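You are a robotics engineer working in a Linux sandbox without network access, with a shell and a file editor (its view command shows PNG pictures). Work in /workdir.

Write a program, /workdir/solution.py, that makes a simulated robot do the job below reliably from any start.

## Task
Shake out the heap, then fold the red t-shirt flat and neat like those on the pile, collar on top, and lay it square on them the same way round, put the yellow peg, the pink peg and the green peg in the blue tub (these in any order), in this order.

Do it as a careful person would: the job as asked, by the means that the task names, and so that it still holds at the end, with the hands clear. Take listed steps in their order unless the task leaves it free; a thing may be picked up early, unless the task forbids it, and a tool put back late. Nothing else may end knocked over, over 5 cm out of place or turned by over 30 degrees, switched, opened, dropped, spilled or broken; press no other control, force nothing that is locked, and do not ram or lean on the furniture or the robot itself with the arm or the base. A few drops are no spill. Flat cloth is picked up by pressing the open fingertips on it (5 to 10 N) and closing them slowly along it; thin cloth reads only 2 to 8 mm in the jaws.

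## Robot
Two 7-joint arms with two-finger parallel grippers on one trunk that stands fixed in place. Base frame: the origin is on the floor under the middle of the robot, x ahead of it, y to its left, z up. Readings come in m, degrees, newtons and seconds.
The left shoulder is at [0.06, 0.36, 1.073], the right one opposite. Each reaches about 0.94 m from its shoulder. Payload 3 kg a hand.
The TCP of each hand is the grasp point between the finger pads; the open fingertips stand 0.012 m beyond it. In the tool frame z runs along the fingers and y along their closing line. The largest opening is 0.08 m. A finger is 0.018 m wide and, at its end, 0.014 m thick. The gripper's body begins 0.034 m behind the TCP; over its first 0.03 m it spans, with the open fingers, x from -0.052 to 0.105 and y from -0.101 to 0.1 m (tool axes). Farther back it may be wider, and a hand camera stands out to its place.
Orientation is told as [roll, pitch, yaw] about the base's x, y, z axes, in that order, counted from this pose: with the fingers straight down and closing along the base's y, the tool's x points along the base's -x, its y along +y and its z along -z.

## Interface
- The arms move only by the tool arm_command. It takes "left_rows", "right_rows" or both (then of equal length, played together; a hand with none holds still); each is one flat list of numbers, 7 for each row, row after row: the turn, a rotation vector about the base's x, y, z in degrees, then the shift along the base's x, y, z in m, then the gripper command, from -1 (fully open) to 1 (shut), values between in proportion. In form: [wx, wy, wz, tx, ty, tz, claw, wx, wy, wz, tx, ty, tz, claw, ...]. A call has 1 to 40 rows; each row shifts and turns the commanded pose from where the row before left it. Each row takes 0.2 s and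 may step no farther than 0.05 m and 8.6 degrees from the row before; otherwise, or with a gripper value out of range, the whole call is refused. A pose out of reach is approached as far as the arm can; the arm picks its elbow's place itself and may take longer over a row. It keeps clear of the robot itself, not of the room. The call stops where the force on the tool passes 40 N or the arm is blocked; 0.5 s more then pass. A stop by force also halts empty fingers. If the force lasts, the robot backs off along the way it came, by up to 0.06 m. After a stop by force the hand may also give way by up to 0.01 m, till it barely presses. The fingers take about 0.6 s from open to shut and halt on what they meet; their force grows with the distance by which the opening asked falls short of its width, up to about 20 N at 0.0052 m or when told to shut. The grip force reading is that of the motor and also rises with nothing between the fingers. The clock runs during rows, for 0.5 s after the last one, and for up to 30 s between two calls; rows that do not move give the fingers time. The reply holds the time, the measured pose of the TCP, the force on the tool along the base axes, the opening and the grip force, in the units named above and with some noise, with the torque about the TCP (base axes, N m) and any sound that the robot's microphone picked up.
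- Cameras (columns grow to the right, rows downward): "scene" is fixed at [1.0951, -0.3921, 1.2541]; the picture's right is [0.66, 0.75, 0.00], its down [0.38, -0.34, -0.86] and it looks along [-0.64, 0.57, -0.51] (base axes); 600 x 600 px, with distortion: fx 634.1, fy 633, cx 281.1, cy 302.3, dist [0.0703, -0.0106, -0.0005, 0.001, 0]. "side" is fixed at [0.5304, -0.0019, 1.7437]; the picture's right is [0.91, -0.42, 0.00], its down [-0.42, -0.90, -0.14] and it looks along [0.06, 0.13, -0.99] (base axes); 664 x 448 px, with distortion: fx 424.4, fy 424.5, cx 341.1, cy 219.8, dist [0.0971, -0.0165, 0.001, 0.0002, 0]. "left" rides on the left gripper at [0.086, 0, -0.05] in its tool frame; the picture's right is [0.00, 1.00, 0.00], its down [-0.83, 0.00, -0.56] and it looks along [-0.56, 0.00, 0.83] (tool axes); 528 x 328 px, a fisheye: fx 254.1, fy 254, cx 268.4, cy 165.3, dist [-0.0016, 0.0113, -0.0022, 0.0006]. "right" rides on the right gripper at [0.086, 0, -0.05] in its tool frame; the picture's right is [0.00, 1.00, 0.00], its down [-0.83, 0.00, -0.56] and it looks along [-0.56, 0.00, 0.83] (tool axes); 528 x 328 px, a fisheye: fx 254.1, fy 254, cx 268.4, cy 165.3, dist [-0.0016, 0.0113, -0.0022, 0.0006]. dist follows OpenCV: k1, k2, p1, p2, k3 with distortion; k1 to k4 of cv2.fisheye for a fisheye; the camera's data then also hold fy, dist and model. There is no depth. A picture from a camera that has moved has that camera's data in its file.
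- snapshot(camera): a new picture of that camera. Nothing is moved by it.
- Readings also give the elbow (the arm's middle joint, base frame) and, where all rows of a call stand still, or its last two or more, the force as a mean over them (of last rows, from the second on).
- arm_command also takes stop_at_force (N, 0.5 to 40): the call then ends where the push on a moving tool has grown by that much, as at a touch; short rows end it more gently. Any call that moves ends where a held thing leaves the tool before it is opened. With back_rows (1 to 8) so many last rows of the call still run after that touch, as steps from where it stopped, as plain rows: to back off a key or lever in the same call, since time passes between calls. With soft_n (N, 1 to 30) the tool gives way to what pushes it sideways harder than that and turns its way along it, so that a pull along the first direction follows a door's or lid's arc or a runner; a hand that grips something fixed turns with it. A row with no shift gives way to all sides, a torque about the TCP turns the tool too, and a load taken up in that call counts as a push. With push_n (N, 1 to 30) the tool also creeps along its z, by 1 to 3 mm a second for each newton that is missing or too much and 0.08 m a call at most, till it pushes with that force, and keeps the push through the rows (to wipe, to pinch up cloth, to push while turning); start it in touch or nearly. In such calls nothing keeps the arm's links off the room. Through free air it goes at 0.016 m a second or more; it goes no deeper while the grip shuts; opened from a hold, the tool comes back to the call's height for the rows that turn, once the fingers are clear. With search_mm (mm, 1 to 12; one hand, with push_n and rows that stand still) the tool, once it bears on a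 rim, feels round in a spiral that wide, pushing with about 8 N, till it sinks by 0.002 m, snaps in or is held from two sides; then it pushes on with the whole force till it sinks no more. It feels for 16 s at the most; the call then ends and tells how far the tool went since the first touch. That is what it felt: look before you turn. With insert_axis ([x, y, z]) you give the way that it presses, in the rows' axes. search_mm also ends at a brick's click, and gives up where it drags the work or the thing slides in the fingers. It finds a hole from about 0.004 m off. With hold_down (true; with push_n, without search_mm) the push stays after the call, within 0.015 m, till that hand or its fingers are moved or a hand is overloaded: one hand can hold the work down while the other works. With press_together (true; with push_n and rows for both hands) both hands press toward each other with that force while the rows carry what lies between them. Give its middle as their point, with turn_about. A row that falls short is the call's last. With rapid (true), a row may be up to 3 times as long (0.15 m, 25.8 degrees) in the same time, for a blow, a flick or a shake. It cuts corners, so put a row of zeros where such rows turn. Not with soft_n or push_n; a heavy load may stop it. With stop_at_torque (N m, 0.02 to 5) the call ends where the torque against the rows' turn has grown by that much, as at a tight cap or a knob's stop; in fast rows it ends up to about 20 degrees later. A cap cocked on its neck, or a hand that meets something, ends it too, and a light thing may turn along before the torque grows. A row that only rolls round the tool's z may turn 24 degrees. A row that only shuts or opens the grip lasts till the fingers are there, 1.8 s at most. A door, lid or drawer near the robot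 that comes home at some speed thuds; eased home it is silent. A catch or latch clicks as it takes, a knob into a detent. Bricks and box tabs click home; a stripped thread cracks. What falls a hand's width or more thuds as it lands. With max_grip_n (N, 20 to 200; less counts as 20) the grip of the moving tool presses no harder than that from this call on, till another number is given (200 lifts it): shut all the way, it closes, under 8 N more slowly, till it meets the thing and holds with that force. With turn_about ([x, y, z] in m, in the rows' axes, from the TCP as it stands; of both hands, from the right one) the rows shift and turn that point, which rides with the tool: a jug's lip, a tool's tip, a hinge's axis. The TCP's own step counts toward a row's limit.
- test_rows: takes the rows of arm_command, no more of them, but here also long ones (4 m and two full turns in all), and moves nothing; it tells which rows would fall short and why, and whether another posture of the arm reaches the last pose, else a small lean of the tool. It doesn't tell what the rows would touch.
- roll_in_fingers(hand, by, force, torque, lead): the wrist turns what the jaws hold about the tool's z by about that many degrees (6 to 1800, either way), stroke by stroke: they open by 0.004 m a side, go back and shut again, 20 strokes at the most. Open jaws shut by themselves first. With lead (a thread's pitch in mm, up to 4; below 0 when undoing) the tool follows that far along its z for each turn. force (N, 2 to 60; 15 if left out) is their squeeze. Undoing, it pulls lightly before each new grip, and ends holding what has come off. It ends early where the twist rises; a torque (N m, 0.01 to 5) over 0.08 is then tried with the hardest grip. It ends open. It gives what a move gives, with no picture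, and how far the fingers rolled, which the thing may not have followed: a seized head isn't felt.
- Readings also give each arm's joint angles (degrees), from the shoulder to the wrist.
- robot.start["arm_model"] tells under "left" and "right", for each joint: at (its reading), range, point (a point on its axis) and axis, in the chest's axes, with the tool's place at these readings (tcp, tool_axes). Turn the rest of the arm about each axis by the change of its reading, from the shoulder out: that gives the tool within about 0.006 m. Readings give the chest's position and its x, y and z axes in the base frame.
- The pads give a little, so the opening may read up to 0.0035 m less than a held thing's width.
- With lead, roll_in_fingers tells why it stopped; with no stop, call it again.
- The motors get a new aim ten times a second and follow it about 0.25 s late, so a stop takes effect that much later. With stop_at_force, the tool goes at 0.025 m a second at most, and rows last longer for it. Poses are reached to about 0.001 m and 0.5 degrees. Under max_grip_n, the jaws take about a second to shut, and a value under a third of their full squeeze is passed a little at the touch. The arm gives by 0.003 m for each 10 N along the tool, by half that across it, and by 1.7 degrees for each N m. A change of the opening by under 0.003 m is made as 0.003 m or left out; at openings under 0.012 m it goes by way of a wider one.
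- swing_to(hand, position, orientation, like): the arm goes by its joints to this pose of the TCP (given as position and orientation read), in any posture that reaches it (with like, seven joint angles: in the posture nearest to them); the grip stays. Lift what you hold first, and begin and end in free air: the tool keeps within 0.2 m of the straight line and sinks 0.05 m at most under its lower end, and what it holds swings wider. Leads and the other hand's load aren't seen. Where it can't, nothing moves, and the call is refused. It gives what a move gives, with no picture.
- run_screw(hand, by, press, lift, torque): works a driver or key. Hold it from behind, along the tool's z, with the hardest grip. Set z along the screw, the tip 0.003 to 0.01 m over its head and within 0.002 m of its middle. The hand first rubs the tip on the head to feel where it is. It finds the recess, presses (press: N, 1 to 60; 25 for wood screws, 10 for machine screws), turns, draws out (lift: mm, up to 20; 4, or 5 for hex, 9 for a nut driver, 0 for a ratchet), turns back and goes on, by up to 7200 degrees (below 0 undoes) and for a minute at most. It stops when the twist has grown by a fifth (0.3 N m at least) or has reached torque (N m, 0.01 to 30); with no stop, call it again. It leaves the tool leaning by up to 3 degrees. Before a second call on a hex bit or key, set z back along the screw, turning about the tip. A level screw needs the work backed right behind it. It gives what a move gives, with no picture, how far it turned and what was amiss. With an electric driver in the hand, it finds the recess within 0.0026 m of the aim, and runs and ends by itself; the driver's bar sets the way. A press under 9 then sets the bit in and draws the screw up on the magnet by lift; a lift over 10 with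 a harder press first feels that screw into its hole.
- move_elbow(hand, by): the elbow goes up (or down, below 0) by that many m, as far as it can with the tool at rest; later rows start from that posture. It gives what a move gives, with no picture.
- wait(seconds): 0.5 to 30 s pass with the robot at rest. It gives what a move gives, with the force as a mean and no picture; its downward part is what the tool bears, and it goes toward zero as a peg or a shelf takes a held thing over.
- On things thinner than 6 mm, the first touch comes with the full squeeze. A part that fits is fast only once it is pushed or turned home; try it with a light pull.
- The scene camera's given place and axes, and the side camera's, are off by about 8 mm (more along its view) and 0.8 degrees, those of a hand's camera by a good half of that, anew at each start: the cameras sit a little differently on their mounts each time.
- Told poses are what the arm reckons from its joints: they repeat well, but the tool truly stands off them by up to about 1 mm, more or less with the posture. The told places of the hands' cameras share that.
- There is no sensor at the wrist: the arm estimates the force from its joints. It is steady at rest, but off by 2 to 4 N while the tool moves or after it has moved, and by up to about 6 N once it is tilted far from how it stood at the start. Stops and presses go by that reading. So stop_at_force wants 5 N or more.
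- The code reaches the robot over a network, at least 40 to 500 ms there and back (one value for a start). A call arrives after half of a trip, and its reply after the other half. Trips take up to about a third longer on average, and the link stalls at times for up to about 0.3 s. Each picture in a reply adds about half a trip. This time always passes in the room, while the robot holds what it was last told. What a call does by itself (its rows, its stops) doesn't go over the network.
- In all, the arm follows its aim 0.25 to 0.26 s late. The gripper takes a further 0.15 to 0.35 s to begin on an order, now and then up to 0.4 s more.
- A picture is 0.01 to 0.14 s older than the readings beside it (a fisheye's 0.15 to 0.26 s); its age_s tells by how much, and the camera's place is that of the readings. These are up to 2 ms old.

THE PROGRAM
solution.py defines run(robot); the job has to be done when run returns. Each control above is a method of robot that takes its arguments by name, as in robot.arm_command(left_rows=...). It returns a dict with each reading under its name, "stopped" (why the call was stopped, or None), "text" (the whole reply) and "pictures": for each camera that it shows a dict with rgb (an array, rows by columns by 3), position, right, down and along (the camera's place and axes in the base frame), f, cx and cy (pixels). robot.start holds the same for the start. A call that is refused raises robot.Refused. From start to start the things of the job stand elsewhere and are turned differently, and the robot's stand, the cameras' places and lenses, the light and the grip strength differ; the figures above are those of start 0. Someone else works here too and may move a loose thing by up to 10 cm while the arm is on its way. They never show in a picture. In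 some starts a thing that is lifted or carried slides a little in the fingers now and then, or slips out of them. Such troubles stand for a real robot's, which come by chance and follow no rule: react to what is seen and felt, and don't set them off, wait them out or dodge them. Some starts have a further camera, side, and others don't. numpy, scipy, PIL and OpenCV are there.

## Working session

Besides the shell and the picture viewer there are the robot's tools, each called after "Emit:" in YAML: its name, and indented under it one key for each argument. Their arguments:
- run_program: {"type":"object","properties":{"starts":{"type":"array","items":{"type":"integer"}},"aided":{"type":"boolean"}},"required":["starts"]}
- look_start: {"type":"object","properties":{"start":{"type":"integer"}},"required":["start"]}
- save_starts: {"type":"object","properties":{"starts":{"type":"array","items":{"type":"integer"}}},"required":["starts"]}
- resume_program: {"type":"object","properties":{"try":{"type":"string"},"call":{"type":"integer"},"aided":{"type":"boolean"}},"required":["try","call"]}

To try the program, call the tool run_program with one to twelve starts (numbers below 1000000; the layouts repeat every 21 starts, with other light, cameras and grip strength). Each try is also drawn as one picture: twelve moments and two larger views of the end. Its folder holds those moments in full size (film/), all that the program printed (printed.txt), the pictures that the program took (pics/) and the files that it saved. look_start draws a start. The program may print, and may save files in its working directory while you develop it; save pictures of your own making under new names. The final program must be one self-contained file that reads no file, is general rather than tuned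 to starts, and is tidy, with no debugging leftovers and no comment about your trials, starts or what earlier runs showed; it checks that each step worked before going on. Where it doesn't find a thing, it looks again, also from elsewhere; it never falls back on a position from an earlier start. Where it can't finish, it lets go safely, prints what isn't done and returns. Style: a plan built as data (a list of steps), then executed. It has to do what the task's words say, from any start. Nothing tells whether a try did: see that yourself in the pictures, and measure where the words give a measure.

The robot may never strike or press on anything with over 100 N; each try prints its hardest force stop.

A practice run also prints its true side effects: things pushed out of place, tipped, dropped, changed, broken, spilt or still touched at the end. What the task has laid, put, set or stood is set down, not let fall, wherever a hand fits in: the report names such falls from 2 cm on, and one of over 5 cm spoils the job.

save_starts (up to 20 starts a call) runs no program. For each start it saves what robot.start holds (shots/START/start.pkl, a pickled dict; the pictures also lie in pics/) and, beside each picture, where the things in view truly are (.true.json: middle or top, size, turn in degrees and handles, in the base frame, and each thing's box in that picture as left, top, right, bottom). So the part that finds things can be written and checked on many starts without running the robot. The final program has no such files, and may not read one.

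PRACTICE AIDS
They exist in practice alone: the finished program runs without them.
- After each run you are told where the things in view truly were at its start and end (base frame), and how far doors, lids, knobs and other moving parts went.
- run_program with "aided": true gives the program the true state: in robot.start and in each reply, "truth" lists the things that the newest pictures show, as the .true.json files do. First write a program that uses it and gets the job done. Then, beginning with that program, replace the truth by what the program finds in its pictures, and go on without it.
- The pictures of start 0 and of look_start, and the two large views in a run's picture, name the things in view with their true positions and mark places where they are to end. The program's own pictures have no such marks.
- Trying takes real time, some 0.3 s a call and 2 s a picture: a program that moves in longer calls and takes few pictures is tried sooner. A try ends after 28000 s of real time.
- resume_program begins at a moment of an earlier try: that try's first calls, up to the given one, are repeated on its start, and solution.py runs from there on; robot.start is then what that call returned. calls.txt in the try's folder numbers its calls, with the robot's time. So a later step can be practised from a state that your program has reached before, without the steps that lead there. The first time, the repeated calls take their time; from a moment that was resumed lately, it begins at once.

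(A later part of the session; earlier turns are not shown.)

```bash
cd /workdir && cat src/c_view.py src/d_pattern.py src/e_station.py
```

```text
# -------------------------------------------------------------------- vision

CELL = 0.002
MAP_X = np.arange(0.30, 1.20, CELL)
MAP_Y = np.arange(-0.80, 0.80, CELL)
MAP_XY = np.stack(np.meshgrid(MAP_X, MAP_Y, indexing="ij"), axis=-1)
# Colours as (hue from, hue to, least strength) in the plane of log(R/G), log(B/G),
# counted from the table's own colour.
COLOURS = {"red": (-23, 11, 0.30), "pink": (12, 55, 0.35), "yellow": (-100, -58, 0.45),
           "green": (-165, -112, 0.18), "blue": (100, 160, 0.35)}


def cell_of(xy):
    """Column and row of a place in a map."""
    return ((np.asarray(xy)[..., :2] - (MAP_X[0], MAP_Y[0])) / CELL)[..., ::-1]


def place_of(cell):
    return np.asarray(cell)[..., ::-1] * CELL + (MAP_X[0], MAP_Y[0])


def sample(grid, xy):
    cell = cell_of(xy)
    return ndimage.map_coordinates(grid.astype(np.float32, copy=False), [cell[..., 1], cell[..., 0]],
                                   order=1, mode="nearest")


def disc(radius):
    size = 2 * int(round(radius / CELL)) + 1
    return cv2.getStructuringElement(cv2.MORPH_ELLIPSE, (size, size))


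def opened(mask, radius):
    return cv2.morphologyEx(mask.astype(np.uint8), cv2.MORPH_OPEN, disc(radius)) > 0


def grown(mask, radius):
    return cv2.dilate(mask.astype(np.uint8), disc(radius)) > 0


def largest(mask):
    labels, count = ndimage.label(mask)
    return labels == np.bincount(labels[mask]).argmax() if count else mask


def area(mask):
    return mask.sum() * CELL ** 2


def pieces(mask):
    labels, count = ndimage.label(mask)
    return [labels == k + 1 for k in range(count)]


def middle(mask):
    return MAP_XY[mask].mean(axis=0)


def outline(mask):
    contours, _ = cv2.findContours(mask.astype(np.uint8), cv2.RETR_EXTERNAL, cv2.CHAIN_APPROX_NONE)
    return place_of(max(contours, key=len)[:, 0])


def rectangle(mask, near):
    """Middle, heading (within 45 degrees of near) and size of the least rectangle round a mask."""
    centre, size, angle = cv2.minAreaRect(outline(mask).astype(np.float32) * 1000)
    if abs(wrap(angle - near, period=180)) > 45:
        size, angle = size[::-1], angle + 90
    return np.array(centre) / 1000, wrap(angle, near, 180), np.array(size) / 1000


def long_axis(mask):
    return heading(np.linalg.eigh(np.cov(MAP_XY[mask].T))[1][:, 1])


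def rim_points(at, size):
    """Points all round the rectangles of this size at these places (x, y, heading)."""
    own = np.array([p for k in np.linspace(-0.5, 0.5, 7) for p in ((k, -0.5), (k, 0.5), (-0.5, k), (0.5, k))]) * size
    at = np.asarray(at)[..., None, :]
    return at[..., :2] + own[:, :1] * towards(at[..., 2]) + own[:, 1:] * towards(at[..., 2] + 90)


def polygon(points):
    """The map of the least convex shape round these points."""
    mask = np.zeros(MAP_XY.shape[:2], np.uint8)
    return cv2.fillConvexPoly(mask, cv2.convexHull(np.round(cell_of(points)).astype(np.int32)), 1) > 0


class View:
    """One picture, with its camera in the table's frame and its pixels sorted by colour."""

    def __init__(self, picture, frame, hidden_by=()):
        back = turn(-frame)
        self.picture = picture
        self.position = back @ picture["position"]
        self.axes = back @ np.column_stack([picture[k] for k in ("right", "down", "along")])
        self.fisheye = picture.get("model") == "fisheye"
        self.rgb = cv2.GaussianBlur(picture["rgb"].astype(np.float32), (0, 0), 0.7)
        log = np.log(self.rgb + 8)
        chroma = log[..., [0, 2]] - log[..., [1]]
        self.clear = self._clear_pixels(hidden_by)
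        greyish = self.clear & (np.abs(chroma - (-0.05, -0.04)).max(axis=2) < 0.1) & (self.rgb[..., 1] > 60)
        greenest = greyish & (chroma[..., 0] <= np.percentile(chroma[greyish, 0], 50)) if greyish.any() else greyish
        self.chroma = chroma - (np.median(chroma[greenest], axis=0) if greenest.any() else 0.0)
        self.hue = np.degrees(np.arctan2(self.chroma[..., 1], self.chroma[..., 0]))
        self.strength = np.linalg.norm(self.chroma, axis=2)

    def _clear_pixels(self, balls):
        """The pixels that show neither a hand camera's own fingers nor the other arm."""
        rows, columns = self.rgb.shape[:2]
        clear = np.ones((rows, columns), np.uint8)
        if self.fisheye:
            v, u = np.mgrid[:rows, :columns]
            across = (u - self.picture["cx"]) / self.picture["f"]
            down = (v - self.picture["cy"]) / self.picture["f"]
            clear[(np.hypot(across, down) > 1.05) | (down > 0.52) | ((down > 0.21) & (np.abs(across) > 0.33))] = 0
        for *centre, radius in balls:
            ray = np.array(centre) - self.position
            if ray @ self.axes[:, 2] > 0.02 and np.linalg.norm(ray) > radius * 1.2:
                a = unit(np.cross(ray, (0.1, 0.2, 1.0)))
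                b = unit(np.cross(ray, a))
                rim = [centre + 1.15 * radius * (a * np.cos(t) + b * np.sin(t)) for t in np.arange(0, 6.28, 0.4)]
                cv2.fillConvexPoly(clear, np.clip(self.pixel(rim), -5000, 5000).astype(np.int32), 0)
        return clear > 0

    def pixel(self, points):
        x, y, z = np.moveaxis((np.asarray(points) - self.position) @ self.axes, -1, 0)
        k = self.picture.get("dist", np.zeros(5))
        if self.fisheye:
            r = np.hypot(x, y) + 1e-9
            t = np.arctan2(r, z)
            scale = t * np.polyval([k[3], k[2], k[1], k[0], 1.0], np.minimum(t, 1.5) ** 2) / r
        else:
            z = np.maximum(z, 1e-3)
            r2 = np.minimum((x * x + y * y) / (z * z), 2.0)
            scale = (1 + k[0] * r2 + k[1] * r2 * r2) / z
        return np.stack([self.picture["cx"] + self.picture["f"] * x * scale,
                         self.picture["cy"] + self.picture.get("fy", self.picture["f"]) * y * scale], axis=-1)

    def colour(self, name):
        low, high, least = COLOURS[name]
        return (self.hue > low) & (self.hue < high) & (self.strength > least) & self.clear

    def redness(self, low, high):
        """The pixels that are redder than the table by so much: pale things, too, stand out by this."""
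        red = cv2.GaussianBlur(self.chroma[..., 0], (0, 0), 1.5)
        return (red > low) & (red < high) & self.clear

    def from_above(self, z, *images):
        """The images as maps of the level z."""
        uv = self.pixel(np.dstack([MAP_XY, np.full(MAP_XY.shape[:2], z)])).astype(np.float32)
        maps = [cv2.remap(image.astype(np.float32), uv, None, cv2.INTER_LINEAR) for image in images]
        return [m > 0.5 if image.dtype == bool else m for m, image in zip(maps, images)]


def common_part(views, z, pixels):
    """The map of what some view shows as pixels(view) at the level z, and no view shows otherwise."""
    some, denied = np.zeros((2, *MAP_XY.shape[:2]), bool)
    for view in views:
        shown, clear = view.from_above(z, pixels(view), view.clear)
        some |= shown
        denied |= clear & ~shown
    return some & ~denied


def footprint(views, low, high, pixels):
    """The map of a thing with upright sides between two levels."""
    return common_part(views, low, pixels) & common_part(views, high, pixels)


def near_edge(views, z):
    """Heading and distance of the straight line that has the table beyond it and none before it."""
    off, on = (sum(view.from_above(z, view.redness(*limits))[0].astype(np.float32) for view in views)
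               for limits in ((0.05, 9.0), (-0.05, 0.05)))
    distances, along = np.arange(0.3, 0.8, CELL), np.arange(-0.6, 0.6, 0.01)

    def best(angle):
        xy = distances[:, None, None] * towards(angle) + along[:, None] * towards(angle + 90)
        before, beyond = (sample(np.pad(grid[1:-1, 1:-1], 1), xy) for grid in (off, on))
        score = sum((np.roll(before, k, axis=0) * np.roll(beyond, -k, axis=0)).sum(axis=1) for k in (1, 2, 3, 5))
        return score[5:-5].max(), angle, distances[5 + score[5:-5].argmax()]

    rough = max(best(angle) for angle in range(-60, 61, 2))[1]
    score, angle, distance = max(best(rough + more) for more in np.arange(-1.5, 1.6, 0.25))
    if score < 60:
        raise Trouble("the table's edge is not to be seen")
    return angle, distance


def shirt_pixels(view):
    """The red cloth with its print."""
    red = ndimage.binary_opening(view.colour("red"))
    warm = (view.hue > -100) & (view.hue < 0) & (view.strength > 0.6) & view.clear
    return ndimage.binary_fill_holes(ndimage.binary_propagation(red, mask=red | warm))


def shirt_map(views, z):
    return largest(opened(common_part(views, z, shirt_pixels), 0.004))


# ------------------------------------------------------------ shirt's pattern

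LENGTH, HALF_WIDTH = 0.42, 0.156
# The corners of one half of the flat shirt: (down from the collar, out from the middle).
CORNERS = {"neck": (0.0, 0.05), "shoulder": (0.043, 0.145), "cuff": (0.111, 0.251), "cuff end": (0.189, 0.203),
           "armpit": (0.184, 0.163), "hem": (LENGTH, HALF_WIDTH)}


def pattern_outline(step=0.012):
    """Points round the flat shirt, and the outward normal at each."""
    half = np.array([(0.016, 0.025), *CORNERS.values()])
    corners = np.vstack([half, half[::-1] * (1, -1)])
    points, normals = [], []
    for a, b in zip(corners, np.roll(corners, -1, axis=0)):
        count = max(2, int(round(np.linalg.norm(b - a) / step)))
        points += [a + (b - a) * (k + 0.5) / count for k in range(count)]
        normals += [unit((a[1] - b[1], b[0] - a[0]))] * count
    return np.array(points), np.array(normals)


PATTERN, PATTERN_NORMALS = pattern_outline()


def signed_distance(mask):
    inside, outside = (cv2.distanceTransform(m.astype(np.uint8), cv2.DIST_L2, 5) for m in (mask, ~mask))
    return (outside - inside) * CELL


class Lie:
    """The flat pattern laid over a map of the cloth so that most of their outlines agree."""

    def __init__(self, mask):
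        self.distance = signed_distance(mask)
        self.pose = max((self._refine(start) for start in self._guesses(mask)), key=lambda p: self._agreement(p).sum())
        self.agrees = self._agreement(self.pose) > 0.5
        self.down = self.pose[2]

    @staticmethod
    def _guesses(mask, count=6, bin_size=0.012):
        """The poses for which most pairs of outline points vote."""
        edge = outline(mask)[::2]
        along = np.roll(edge, -2, axis=0) - np.roll(edge, 2, axis=0)
        facing = np.degrees(np.arctan2(along[:, 1], along[:, 0]))
        facing += 90 if sample(mask, edge + 0.005 * towards(facing + 90)).mean() < 0.5 else -90
        own = np.degrees(np.arctan2(PATTERN_NORMALS[:, 1], PATTERN_NORMALS[:, 0]))
        found = []
        for angle in range(0, 360, 4):
            i, k = np.nonzero(np.abs(wrap(facing[:, None] - own - angle)) < 14)
            origins = edge[i] - PATTERN[k] @ turn(angle)[:2, :2].T
            cells = np.round(origins / (bin_size / 2)).astype(int)
            low = cells.min(axis=0)
            votes = np.zeros(np.ptp(cells, axis=0) + 1, np.float32)
            np.add.at(votes, tuple((cells - low).T), 1)
            votes = cv2.blur(votes, (3, 3))
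            best = np.array(np.unravel_index(votes.argmax(), votes.shape))
            found.append((votes.max(), *(best + low) * bin_size / 2, angle))
        guesses = []
        for _, x, y, angle in sorted(found, reverse=True):
            if all(abs(wrap(angle - g[2])) > 10 for g in guesses):
                guesses.append(np.array([x, y, angle]))
        return guesses[:count]

    def _agreement(self, pose_, tolerance=0.008):
        rotation = turn(pose_[2])[:2, :2]
        points, normals = pose_[:2] + PATTERN @ rotation.T, PATTERN_NORMALS @ rotation.T
        inner, outer = (sample(self.distance, points + s * 0.005 * normals) for s in (-1, 1))
        return np.exp(-((inner + outer) / 2 / tolerance) ** 2) * np.clip((outer - inner) / 0.008, 0, 1)

    def _refine(self, start):
        steps = np.vstack([np.zeros(3), np.diag([0.008, 0.008, 3.0])])
        return optimize.minimize(lambda p: -self._agreement(p).sum(), start, method="Nelder-Mead",
                                 options={"initial_simplex": start + steps, "maxfev": 120}).x

    def place(self, down, out):
        return self.pose[:2] + turn(self.pose[2])[:2, :2] @ (down, out)

    def corner(self, name, side):
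        return self.place(CORNERS[name][0], CORNERS[name][1] * side)

    def shows(self, side, down_to):
        """The share of one side's outline, from the neck so far down, that lies as in the pattern."""
        return self.agrees[(PATTERN[:, 1] * side > 0.04) & (PATTERN[:, 0] <= down_to + 1e-6)].mean()


# ------------------------------------------------------------------- station

EDGE_ROUNDING = 0.007            # the flat top begins this far behind the edge that is seen
USUAL_TABLE_TOP = 0.74           # good enough to look by, until the top has been felt
BASKET_HEIGHT, TUB_HEIGHT, PILE_HEIGHT, STACK_HEIGHT = 0.09, 0.05, 0.042, 0.075
TUB_SIZE, PILE_SIZE = np.array([0.14, 0.12]), np.array([0.229, 0.189])


class Station:
    """The robot at its table: what it has seen there, and how it keeps clear of it."""

    def __init__(self, robot):
        self.robot, self.arms = robot, Arms(robot)
        self.top = USUAL_TABLE_TOP
        self.edge = None
        self.lane = None             # right and left bound of the free stretch round the heap
        self.things = {}             # name: (map, height)
        self.heights = np.zeros(MAP_XY.shape[:2], np.float32)
        self.views = []              # those of the last look,
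        self.shirt = None            # and the map of the shirt in them
        self.holds = {}              # hand: its yaw when the cloth that it holds runs along y to the other hand
        self.pile = self.home = None  # where the pile is, and where it belongs
        self.under_shirt = None      # the pile's place less the shirt's, once that lies on it

    @property
    def mid(self):
        return float(np.mean(self.lane))

    # -- looking

    def view(self, camera):
        picture = self.robot.snapshot(camera=camera)["pictures"][camera]
        in_the_way = [self.arms.balls(h, self.arms.pose(h)) for h in HANDS if h != camera]
        return View(picture, self.arms.frame, np.vstack(in_the_way))

    def lookout(self, hand):
        return self.arms.leaning(hand, (self.edge + 0.16, self.mid + 0.2 * SIDE[hand]), self.top + 0.43, -90 * SIDE[hand])

    def aside(self, hand):
        return pose((self.edge + 0.03, self.mid + 0.36 * SIDE[hand]), self.top + 0.38, -60 * SIDE[hand])

    def look(self, hands=HANDS):
        """Look at the lane from its sides."""
        self.arms.move({h: self.lookout(h) for h in hands}, speed=0.24, gaps=dict.fromkeys(hands, FULL_GAP), rest=1)
        self.views = [self.view(h) for h in hands]
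        self.shirt = shirt_map(self.views, self.top + 0.006)
        dump('look', self, self.shirt)  #dev

    def look_over(self, hand, xy, yaw, height=0.36):
        """Look down on a place with one hand."""
        p = self.arms.leaning(hand, np.asarray(xy) - 0.3 * height * towards(yaw), self.top + height, yaw)
        self.arms.move({hand: p}, rest=1)
        self.views = [self.view(hand)]
        dump('over', self)  #dev
        return self.views

    # -- keeping clear

    def chart(self, name, mask, height):
        self.things[name] = mask, height
        self.heights = self.heights_without(None)

    def unchart(self, name):
        self.things.pop(name, None)
        self.heights = self.heights_without(None)

    def heights_without(self, left_out):
        return np.max([grown(m, 0.012) * np.float32(h) for name, (m, h) in self.things.items() if name != left_out], axis=0)

    def free(self, xy):
        """Whether these places are on the bare table."""
        return (sample(self.heights, xy) == 0) & (np.asarray(xy)[..., 0] > self.edge + 0.012)

    def clears(self, p, heights=None):
        """Whether the hand's body is above the table and the things on it at these poses."""
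        under = p[..., None, :3] + UNDERSIDE @ np.swapaxes(tool_axes(p), -1, -2)
        return (under[..., 2] > self.top + sample(self.heights if heights is None else heights, under) + 0.004).all(axis=-1)

    def leaves_room(self, hand, p, room=0.01):
        return self.arms.room_between({hand: p, OTHER[hand]: self.arms.pose(OTHER[hand])}) > room

    def grasp_poses(self, hand, xy, z, axis, slack=0):
        """Poses, best first with their costs, that close across the axis give or take slack degrees."""
        off, flip, pitch, roll = np.array(list(itertools.product(
            range(-slack, slack + 1, 15), (0, 180), (0, -10, 10, -18, 18, -24, -30), (0, 4, -4, 8, -8, 13, -13)))).T
        yaw = self.arms.unwound(hand, xy, axis + off + flip)
        poses = pose(np.broadcast_to(xy, (len(yaw), 2)), z, yaw, towards(yaw) * pitch[:, None] + towards(yaw + 90) * roll[:, None])
        costs = abs(off) / 45 + abs(pitch) / 20 + abs(roll) / 7 + abs(yaw + 60 * SIDE[hand]) / 120
        best = {}
        for i in sorted(np.flatnonzero(self.arms.reaches(hand, poses) & self.clears(poses)), key=costs.__getitem__):
            best.setdefault(yaw[i], (costs[i], poses[i]))
        return list(best.values())

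    # -- survey

    def find_table(self):
        arms = self.arms
        arms.frame = 0.0
        arms.move({h: pose((0.42, 0.22 * SIDE[h]), self.top + 0.46, 0.0) for h in HANDS},
                  gaps=dict.fromkeys(HANDS, FULL_GAP), rest=1)
        self.views = [self.view(h) for h in HANDS]
        dump('first', self)  #dev
        arms.frame, edge = near_edge(self.views, self.top)
        self.edge = edge + EDGE_ROUNDING
        heap = shirt_map([View(view.picture, arms.frame) for view in self.views], self.top + 0.02)
        if area(heap) < 0.005:
            heap = shirt_map([self.view("scene")], self.top + 0.03)
        if area(heap) < 0.005:
            raise Trouble("the red t-shirt is not to be seen")
        self.lane = middle(heap)[1] + np.array([-0.3, 0.3])
        note('TABLE', arms.frame, self.edge, self.lane)  #dev

    def find_lane(self):
        """Chart what stands to either side of the shirt."""
        self.look()
        if area(self.shirt) < 0.005:
            raise Trouble("the red t-shirt is not to be seen")
        on_table = MAP_XY[..., 0] > self.edge + 0.02
        self.things.clear()
        basket = common_part(self.views, self.top, lambda view: view.redness(0.045, 0.25))
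        self.chart("basket", grown(opened(basket & on_table, 0.04), 0.008), BASKET_HEIGHT)
        low = common_part(self.views, self.top, lambda view: view.colour("green") | view.colour("blue"))
        self.chart("low things", opened(low & on_table, 0.01), TUB_HEIGHT)
        taken = MAP_Y[np.any([mask[MAP_X < self.edge + 0.38] for mask, _ in self.things.values()], axis=(0, 1))]
        self.lane = np.array([taken[taken < self.mid].max(initial=self.mid - 0.3),
                              taken[taken > self.mid].min(initial=self.mid + 0.3)])
        note('LANE', self.lane, self.lane[1] - self.lane[0])  #dev

    def feel_top(self):
        arms = self.arms
        places = MAP_XY[~grown(self.shirt | (self.heights > 0), 0.11) & (MAP_XY[..., 0] > self.edge + 0.03)]
        xy = places[np.linalg.norm(places - (self.edge, self.mid - 0.1), axis=1).argmin()]
        p = arms.leaning("right", xy, self.top + TIP + 0.025, 90.0)
        arms.move({"right": [shifted(p, dz=0.12), p]}, gaps={"right": 0.02})
        if arms.feel("right", shifted(p, dz=-0.06), speed=0.009) < 0.003:
            raise Trouble("the table's top was not felt")
        self.top = arms.pose("right")[2] - TIP
        note('TOP', self.top)  #dev
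        arms.move({"right": shifted(p, dz=0.12)})


def survey(station):
    station.find_table()
    station.find_lane()
    station.feel_top()
```

```bash
cd /workdir && cat src/f_cloth.py
```

```text
# -------------------------------------------------------------- holding cloth

LEAST_CLOTH = 0.001              # the jaws read more than this while they hold cloth
CLAMP_SPAN = 0.095               # between the hands when both pinch the same fold


def holds_cloth(station, hand):
    return station.arms.gap[hand] == 0 and station.arms.opening(hand) > LEAST_CLOTH


def check_holds(station, hands):
    for hand in hands:
        if not holds_cloth(station, hand):
            raise Trouble(f"the {hand} hand has no cloth")


def pinch(station, poses, gap, push=7):
    """Press the open fingertips on the cloth and close them along it."""
    arms = station.arms
    arms.move({h: [shifted(p, dz=0.12), shifted(p, dz=0.03), shifted(p, dz=0.012)] for h, p in poses.items()},
              speed=(0.24, 0.2, 0.06), gaps=dict.fromkeys(poses, gap))
    arms.move(poses, speed=0.012, stop_at_force=6)
    if arms.jaws(dict.fromkeys(poses, 0.0), wait_rows=4, push_n=push):
        arms.jaws(dict.fromkeys(poses, 0.0))
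    check_holds(station, poses)


def pinch_ends(station, grasps, gap):
    """Pinch at each hand's pose; the heading beside it is that in which the cloth runs from there."""
    pinch(station, {h: p for h, (p, _) in grasps.items()}, gap)
    for hand, (p, inward) in grasps.items():
        station.holds[hand] = station.arms.yaw_within_range(
            hand, (station.edge + 0.15, station.mid + 0.1 * SIDE[hand]), p[3] - inward - 90 * SIDE[hand])


def cloth_grasps(station, hand, xy, axis, gap, slack=0):
    """The poses, best first, that pinch across the axis with both fingertips on the bare table's cloth."""
    return [p for _, p in station.grasp_poses(hand, xy, station.top + TIP, axis, slack)
            if station.free(xy + np.outer((-1, 1), towards(p[3] + 90)) * gap / 2).all()]


def take(station, hand, score, gap=0.06):
    """Pinch the shirt at the end that scores highest of those that the hand can get at."""
    usable = largest(station.shirt & station.free(MAP_XY))
    ends = outline(usable) if usable.any() else []
    while len(ends):
        end = ends[score(ends).argmax()]
        inward = heading(middle(usable & (np.linalg.norm(MAP_XY - end, axis=2) < 0.05)) - end)
        for p in cloth_grasps(station, hand, end + 0.02 * towards(inward), inward, gap, slack=90):
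            if station.leaves_room(hand, p):
                note('TAKE', hand, p, inward)  #dev
                return pinch_ends(station, {hand: (p, inward)}, gap)
        ends = ends[np.linalg.norm(ends - end, axis=1) > 0.03]
    raise Trouble(f"the {hand} hand can't get at the shirt")


def release(station, hands):
    arms = station.arms
    arms.jaws({h: max(arms.gap[h], 0.04) for h in hands})
    arms.move({h: shifted(arms.pose(h), dz=0.1 * (arms.pose(h)[2] < station.top + 0.25)) for h in hands}, speed=0.15)


def holding(station, hand, xy, height, facing=0.0):
    """The pose in which a hand holds its end of the cloth over this place, clear of what stands there."""
    arms = station.arms
    yaw = arms.yaw_within_range(hand, xy, station.holds[hand] + facing)
    height = max(height, sample(station.heights, [xy])[0] + 0.03)
    for rise, tilt in itertools.product((0.0, 0.015, 0.03, 0.06), (0, 10, 20, 30)):
        p = arms.leaning(hand, xy, station.top + height + rise, yaw,
                         least=np.clip(50 * (height - 0.2), 0, 25), besides=-tilt * towards(yaw))
        if station.clears(p):
            break
    return p


def abreast(station, centre, width, height, facing=0.0):
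    """Both hands with the cloth between them, on a line at right angles to the heading facing."""
    return {h: holding(station, h, centre + towards(facing + 90 * SIDE[h]) * width / 2, height, facing) for h in HANDS}


def astride(station, centre, facing, height, roll=0.0, most_lean=70.0):
    """Both hands close together on one fold, splayed so that the arms have room; None if they can't be."""
    arms, options = station.arms, {h: [] for h in HANDS}
    for hand, splay in itertools.product(HANDS, range(4, 27, 2)):
        outward = towards(facing + 90 * SIDE[hand])
        p = arms.leaning(hand, centre + outward * CLAMP_SPAN / 2, station.top + height, facing - 90 * SIDE[hand],
                         least=roll, besides=-outward * splay, out=facing)
        lean = p[4:] @ towards(facing)
        if lean < most_lean + 0.1 and arms.reaches(hand, p) and station.clears(p):
            options[hand].append(((splay - 16) ** 2 / 20 + lean / 2, p))
    best, least = None, np.inf
    for (cost, left), (more, right) in sorted(itertools.product(*options.values()), key=lambda o: o[0][0] + o[1][0]):
        if cost + more < least:
            room = arms.room_between({"left": left, "right": right})
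            if room > -0.003 and cost + more + 300 * max(0.008 - room, 0) < least:
                best, least = {"left": left, "right": right}, cost + more + 300 * max(0.008 - room, 0)
    return best


def carry(station, pairs, speed):
    """Move both hands, which hold the cloth, through these pairs of poses."""
    if None in pairs:
        raise Trouble("the hands can't go there together")
    station.arms.move({h: [pair[h] for pair in pairs] for h in HANDS}, speed=speed)
    check_holds(station, HANDS)


def hang(station, drop, slack):
    """Lift the cloth, which then hangs down by drop, draw it taut and shake it; returns the hands' distance."""
    arms, centre, height = station.arms, np.array([station.edge + 0.12, station.mid]), drop + 0.13
    width = np.linalg.norm(arms.pose("left")[:3] - arms.pose("right")[:3]) - 0.02
    carry(station, [{h: shifted(arms.pose(h), dz=0.08) for h in HANDS}, abreast(station, centre, width, height)], 0.2)
    arms.move({h: shifted(arms.pose(h), dy=SIDE[h] * (0.62 - width) / 2) for h in HANDS}, speed=0.025, stop_at_force=5)
    width = arms.pose("left")[1] - arms.pose("right")[1] - slack
    carry(station, [abreast(station, centre, width, height)], 0.1)
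    arms.shake(HANDS, strokes=2, depth=0.085)
    note('HANG', width, _spy[0].own())  #dev
    return width


def let_go(station):
    """Lay down whatever the hands hold, and lift them clear."""
    arms = station.arms
    holders = [h for h in HANDS if holds_cloth(station, h)]
    for hand in set(HANDS) - set(holders):
        release(station, [hand])
        arms.move({hand: station.aside(hand)})
    if holders:
        way = (station.edge + 0.15, station.mid, station.top + 0.11) - np.mean([arms.pose(h)[:3] for h in holders], axis=0)
        try:
            if way[2] < 0:
                arms.move({h: [shifted(arms.pose(h), *way[:2]), shifted(arms.pose(h), *way)] for h in holders}, speed=0.15)
        finally:
            release(station, holders)


# ------------------------------------------------------ shaking out, spreading

def print_on(station):
    """The map of the print on the shirt's chest, as far as it shows."""
    return common_part(station.views, station.top + 0.01, lambda view: view.colour("yellow")) & station.shirt


def trail(station, hand):
    """Shake the shirt from one hand and draw it out over the table; the other hand takes its far end."""
    arms, other = station.arms, OTHER[hand]

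    def over(x, y, height):
        return holding(station, hand, (station.edge + x, station.mid + SIDE[hand] * y), height)

    arms.move({hand: [shifted(arms.pose(hand), dz=0.12), over(0.14, -0.1, 0.62)], other: [station.aside(other)] * 2})
    check_holds(station, [hand])
    arms.shake([hand])
    arms.move({hand: [over(0.14, -0.13, 0.52), over(0.12, 0.2, 0.18), over(0.11, 0.27, 0.16)]}, speed=0.2)
    check_holds(station, [hand])
    station.look([other])
    take(station, other, lambda ends: -SIDE[hand] * ends[:, 1])


def put_down(station, hand):
    low = holding(station, hand, (station.edge + 0.12, station.mid + SIDE[hand] * 0.17), 0.06)
    if station.leaves_room(hand, low):
        station.arms.move({hand: low})
    release(station, [hand])


def lay_across(station, free):
    """Lay the shirt down from the two ends held; the hand named lets go and looks."""
    width = hang(station, 0.33, slack=0.03)
    y = station.mid + SIDE[free] * np.clip(np.ptp(station.lane) / 2 - 0.045 - (width - 0.06) / 2, -0.05, 0.02)
    carry(station, [abreast(station, np.array([station.edge + x, y]), width - less, height) for x, height, less in
                    ((-0.02, 0.32, 0.0), (0.04, 0.24, 0.0), (0.24, 0.12, 0.02), (0.27, 0.08, 0.06))], 0.16)
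    release(station, [free])
    station.look([free])


def hem_hand(lie):
    return "left" if towards(lie.down)[1] > 0 else "right"


def neat_shoulder(station):
    """How the shirt lies and the side whose shoulder and sleeve are flat, if it lies across the lane; or None."""
    if area(station.shirt) < 0.06:
        return None
    lie = Lie(station.shirt)
    side = max((1, -1), key=lambda s: lie.shows(s, 0.2) - lie.place(0.1, s * 0.2)[0])
    note('LIE', lie.pose, side, lie.shows(side, 0.2))  #dev
    return (lie, side) if lie.shows(side, 0.2) >= 0.65 and abs(towards(lie.down)[1]) > 0.4 else None


def is_drawn_out(station):
    found = neat_shoulder(station)
    return found is not None and strip_place(station, OTHER[hem_hand(found[0])]) is not None


def shake_out(station):
    """Hang the shirt from one far end after another, till it lies drawn out from a cuff to a corner of the hem."""
    arms = station.arms
    clear_lane(station)
    ends, centre = outline(station.shirt), middle(station.shirt)

    def far_out(places):
        return np.linalg.norm(places - centre, axis=1) - 2 * np.maximum(places[:, 0] - station.edge - 0.28, 0)

    hand = nearest_hand(station, ends[far_out(ends).argmax()])
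    arms.move({OTHER[hand]: station.aside(OTHER[hand])})
    take(station, hand, far_out)
    trail(station, hand)
    put_down(station, hand)
    free = OTHER[hand]
    trail(station, free)
    for _ in range(4):
        lay_across(station, free)
        if is_drawn_out(station):
            return
        found = neat_shoulder(station)
        if found:
            # The collar has to be at the other end: the hand at the hem changes to the near cuff.
            release(station, [OTHER[free]])
            free, cuff = hem_hand(found[0]), found[0].corner("cuff", found[1])
            arms.move({OTHER[free]: station.aside(OTHER[free])})
            take(station, free, lambda places: -np.linalg.norm(places - cuff, axis=1))
            trail(station, free)
        else:
            held = arms.pose(OTHER[free])[:2]
            let_off = np.array([held[0], 2 * station.mid - held[1]])
            take(station, free, lambda places: np.linalg.norm(places - held, axis=1)
                 + 0.5 * np.linalg.norm(places - let_off, axis=1))
            free = OTHER[free]
    raise Trouble("the shirt does not hang open")


def spread(station):
    """Hang the shirt from the shoulder and hem of one side, and lay it across the lane with its chest up."""
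    arms = station.arms
    lie, side = neat_shoulder(station)
    at_hem, at_collar = hem_hand(lie), OTHER[hem_hand(lie)]
    hem, shoulder, centre = lie.corner("hem", side), lie.place(0.056, 0.138 * side), lie.place(0.2, 0.0)
    towards_robot = (area(print_on(station)) > 0.0003) == (lie.place(0.2, side)[0] < centre[0])
    for hand in HANDS:
        if holds_cloth(station, hand) and (hand != at_hem or np.linalg.norm(arms.pose(hand)[:2] - hem) > 0.18):
            release(station, [hand])
    if not holds_cloth(station, at_hem):
        take(station, at_hem, lambda ends: -np.linalg.norm(ends - hem - 0.1 * unit(hem - centre), axis=1))
    poses = [p for p in cloth_grasps(station, at_collar, shoulder, lie.down + 15 * side, 0.04, slack=30)
             if station.leaves_room(at_collar, p)]
    if not poses:
        raise Trouble("no hand gets at the shoulder")
    pinch_ends(station, {at_collar: (poses[0], lie.down)}, 0.04)
    width = hang(station, 0.39, slack=0.012)
    y = station.mid + 0.02 * SIDE[at_hem]
    carry(station, [abreast(station, np.array([station.edge + (x if towards_robot else 0.395 - x), y]), width, height)
                    for x, height in ((0.39, 0.45), (0.39, 0.38), (0.26, 0.25), (0.10, 0.08), (0.05, 0.03))], 0.16)
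    release(station, HANDS)
    station.look()


# ------------------------------------------------------------------- folding

PRINT_DOWN = 0.15                # the print's middle, under the collar
STRIP_WIDTH, STRIP_SKEW = 0.174, 25.0
TOP_HALF = 0.217                 # from the collar to the fold across the chest
# The hands' way as they lay a packet down: how far beyond its middle, and how high.
PACKET_WAY = ((0.125, 0.255), (0.125, 0.22), (0.015, 0.128), (-0.05, 0.06), (-0.08, 0.03))


def flat_side(station):
    """How the shirt lies and its smooth side, if it lies flat across the lane with its chest up; or None."""
    chest = print_on(station)
    if area(station.shirt) < 0.105 or area(chest) < 0.002:
        return None
    lie = Lie(station.shirt)
    side = max((1, -1), key=lambda s: lie.shows(s, LENGTH))
    note('FLAT', lie.pose, side, lie.shows(side, LENGTH), area(chest), middle(chest) - lie.place(PRINT_DOWN, 0.0))  #dev
    square = np.linalg.norm(middle(chest) - lie.place(PRINT_DOWN, 0.0)) < 0.025 and abs(towards(lie.down)[1]) > 0.9
    return (lie, side) if square and lie.shows(side, LENGTH) >= 0.6 else None


def strip_place(station, at_collar):
    """The middle of a skewed strip, with its collar at this hand, that both hands can pinch across; or None."""
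    spare = max(np.ptp(station.lane) / 2 - 0.225, 0.0)
    for dy in sorted(np.linspace(-spare, spare, 5), key=abs):
        centre = np.array([station.edge + 0.17, station.mid + dy])
        if astride(station, centre + (0.008, 0.0), (90 - STRIP_SKEW) * SIDE[at_collar], TIP + 0.006, most_lean=0):
            return centre
    return None


def fold_sides(station):
    """Lift the shirt along one fold line, so that this side falls under, and lay it down over the other."""
    lie, side = flat_side(station)
    at_hem, at_collar = hem_hand(lie), OTHER[hem_hand(lie)]
    line = np.array([lie.place(down, STRIP_WIDTH / 2 * side) for down in np.arange(-0.04, LENGTH + 0.04, 0.002)])
    line = line[sample(station.shirt, line) > 0.5]
    grasps = {}
    for hand, xy, inward in ((at_collar, line[9], lie.down), (at_hem, line[-9], lie.down + 180)):
        poses = cloth_grasps(station, hand, xy, inward, 0.045)
        if not poses:
            raise Trouble(f"the {hand} hand can't get at the fold line")
        grasps[hand] = poses[0], inward
    centre, facing = strip_place(station, at_collar), -STRIP_SKEW * SIDE[at_collar]
    if centre is None:
        raise Trouble("the collar lies at the wrong end")
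    pinch_ends(station, grasps, 0.045)
    width = hang(station, 0.34, slack=0.012)
    onward = towards(facing) * np.sign(lie.place(0.2, side)[0] - lie.place(0.2, 0.0)[0])
    crease, rest = centre - onward * (STRIP_WIDTH / 2 + 0.002), STRIP_WIDTH - 0.007
    way = ((0.18, 0.42), (0.16, 0.34), (0.0, rest + 0.015), (-0.03, rest + 0.01), (0.01, rest - 0.005),
           (rest / 2 - 0.01, rest / 2 + 0.02), (rest - 0.03, 0.045), (rest - 0.01, 0.03))
    carry(station, [abreast(station, crease + onward * d, width, height, facing) for d, height in way], [0.2] + [0.12] * 7)
    release(station, HANDS)
    station.look()


def folded_shape(station, level, collar_at_print):
    """Middle, heading of the collar and size of the shirt, if it fills a rectangle with the print in its middle line."""
    shirt, chest = shirt_map(station.views, station.top + level), print_on(station)
    if area(chest) < 0.0015 or area(shirt) < 0.02:
        return None
    centre, angle, size = rectangle(shirt, heading(middle(chest) - middle(shirt)) + 180 * (not collar_at_print))
    off_line = (middle(chest) - centre) @ towards(angle + 90)
    note('SHAPE', centre, angle, size, 'fill', area(shirt) / size.prod(), 'print', (middle(chest) - centre) @ towards(angle), off_line, area(chest))  #dev
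    return (centre, angle, size) if area(shirt) / size.prod() > 0.85 and abs(off_line) < 0.02 else None


def strip_shape(station):
    shape = folded_shape(station, 0.01, True)
    return shape if shape and (np.abs(shape[2] - (0.435, STRIP_WIDTH + 0.004)) < (0.035, 0.022)).all() else None


def packet_shape(station, level=0.0):
    shape = folded_shape(station, level + 0.018, False)
    return shape if shape and (np.abs(shape[2] - PILE_SIZE) < 0.025).all() else None


def packet_way(station, centre, facing, level=0.0):
    """The pairs of poses that lay a packet down with its middle here and its collar to the heading facing."""
    return [astride(station, centre + d * towards(facing), facing, level + height) for d, height in PACKET_WAY]


def lift_packet(station, fold, facing, level, gap, roll, goal):
    """Pinch the shirt with both hands across this place, lift it so that it hangs doubled, and bring it to a goal."""
    arms = station.arms
    poses = astride(station, fold, facing, level + TIP + 0.006, roll, most_lean=roll + 2.5)
    if poses is None:
        raise Trouble("both hands can't get at the fold")
    note('ASTRIDE', poses, arms.room_between(poses))  #dev
    arms.move({h: shifted(p, *(0.03 * towards(facing + 90 * SIDE[h]) - (0.04, 0.0)), 0.2) for h, p in poses.items()},
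              gaps=dict.fromkeys(HANDS, gap))
    pinch(station, poses, gap, push=11)
    clear = np.array([max(fold[0], station.edge + 0.16), fold[1]])
    turning = [astride(station, clear + (goal[0] - clear) * k ** 2, facing + (goal[1] - facing) * min(1.5 * k, 1), goal[2])
               for k in (0.0, 0.22, 0.44, 0.67)]
    carry(station, [{h: shifted(p, dz=0.1) for h, p in poses.items()}, *turning], 0.12)
    shot(station, 'hang')  #dev


def lay_packet(station, way):
    carry(station, way, [0.12] + [0.1] * (len(way) - 1))
    release(station, HANDS)


def fold_in_half(station):
    """Lift the strip across its middle, and lay it down at the near right with the collar half on top."""
    centre, collar, size = strip_shape(station)
    first = max(min(station.lane[1] - 0.125, 0.11) - 0.235, station.lane[0] + 0.115)
    for y in np.arange(first, station.mid + 0.01, 0.01):
        place = np.array([station.edge + 0.138, y])
        way = packet_way(station, place, 0.0)
        if None not in way:
            break
    else:
        raise Trouble("there is no room to lay it down")
    note('PACKET PLACE', place)  #dev
    lift_packet(station, centre + towards(collar) * (size[0] / 2 - TOP_HALF), collar, 0.0, 0.07, 0.0, (place + (0.1, 0.0), 0.0, 0.28))
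    lay_packet(station, way)
    station.look()
```

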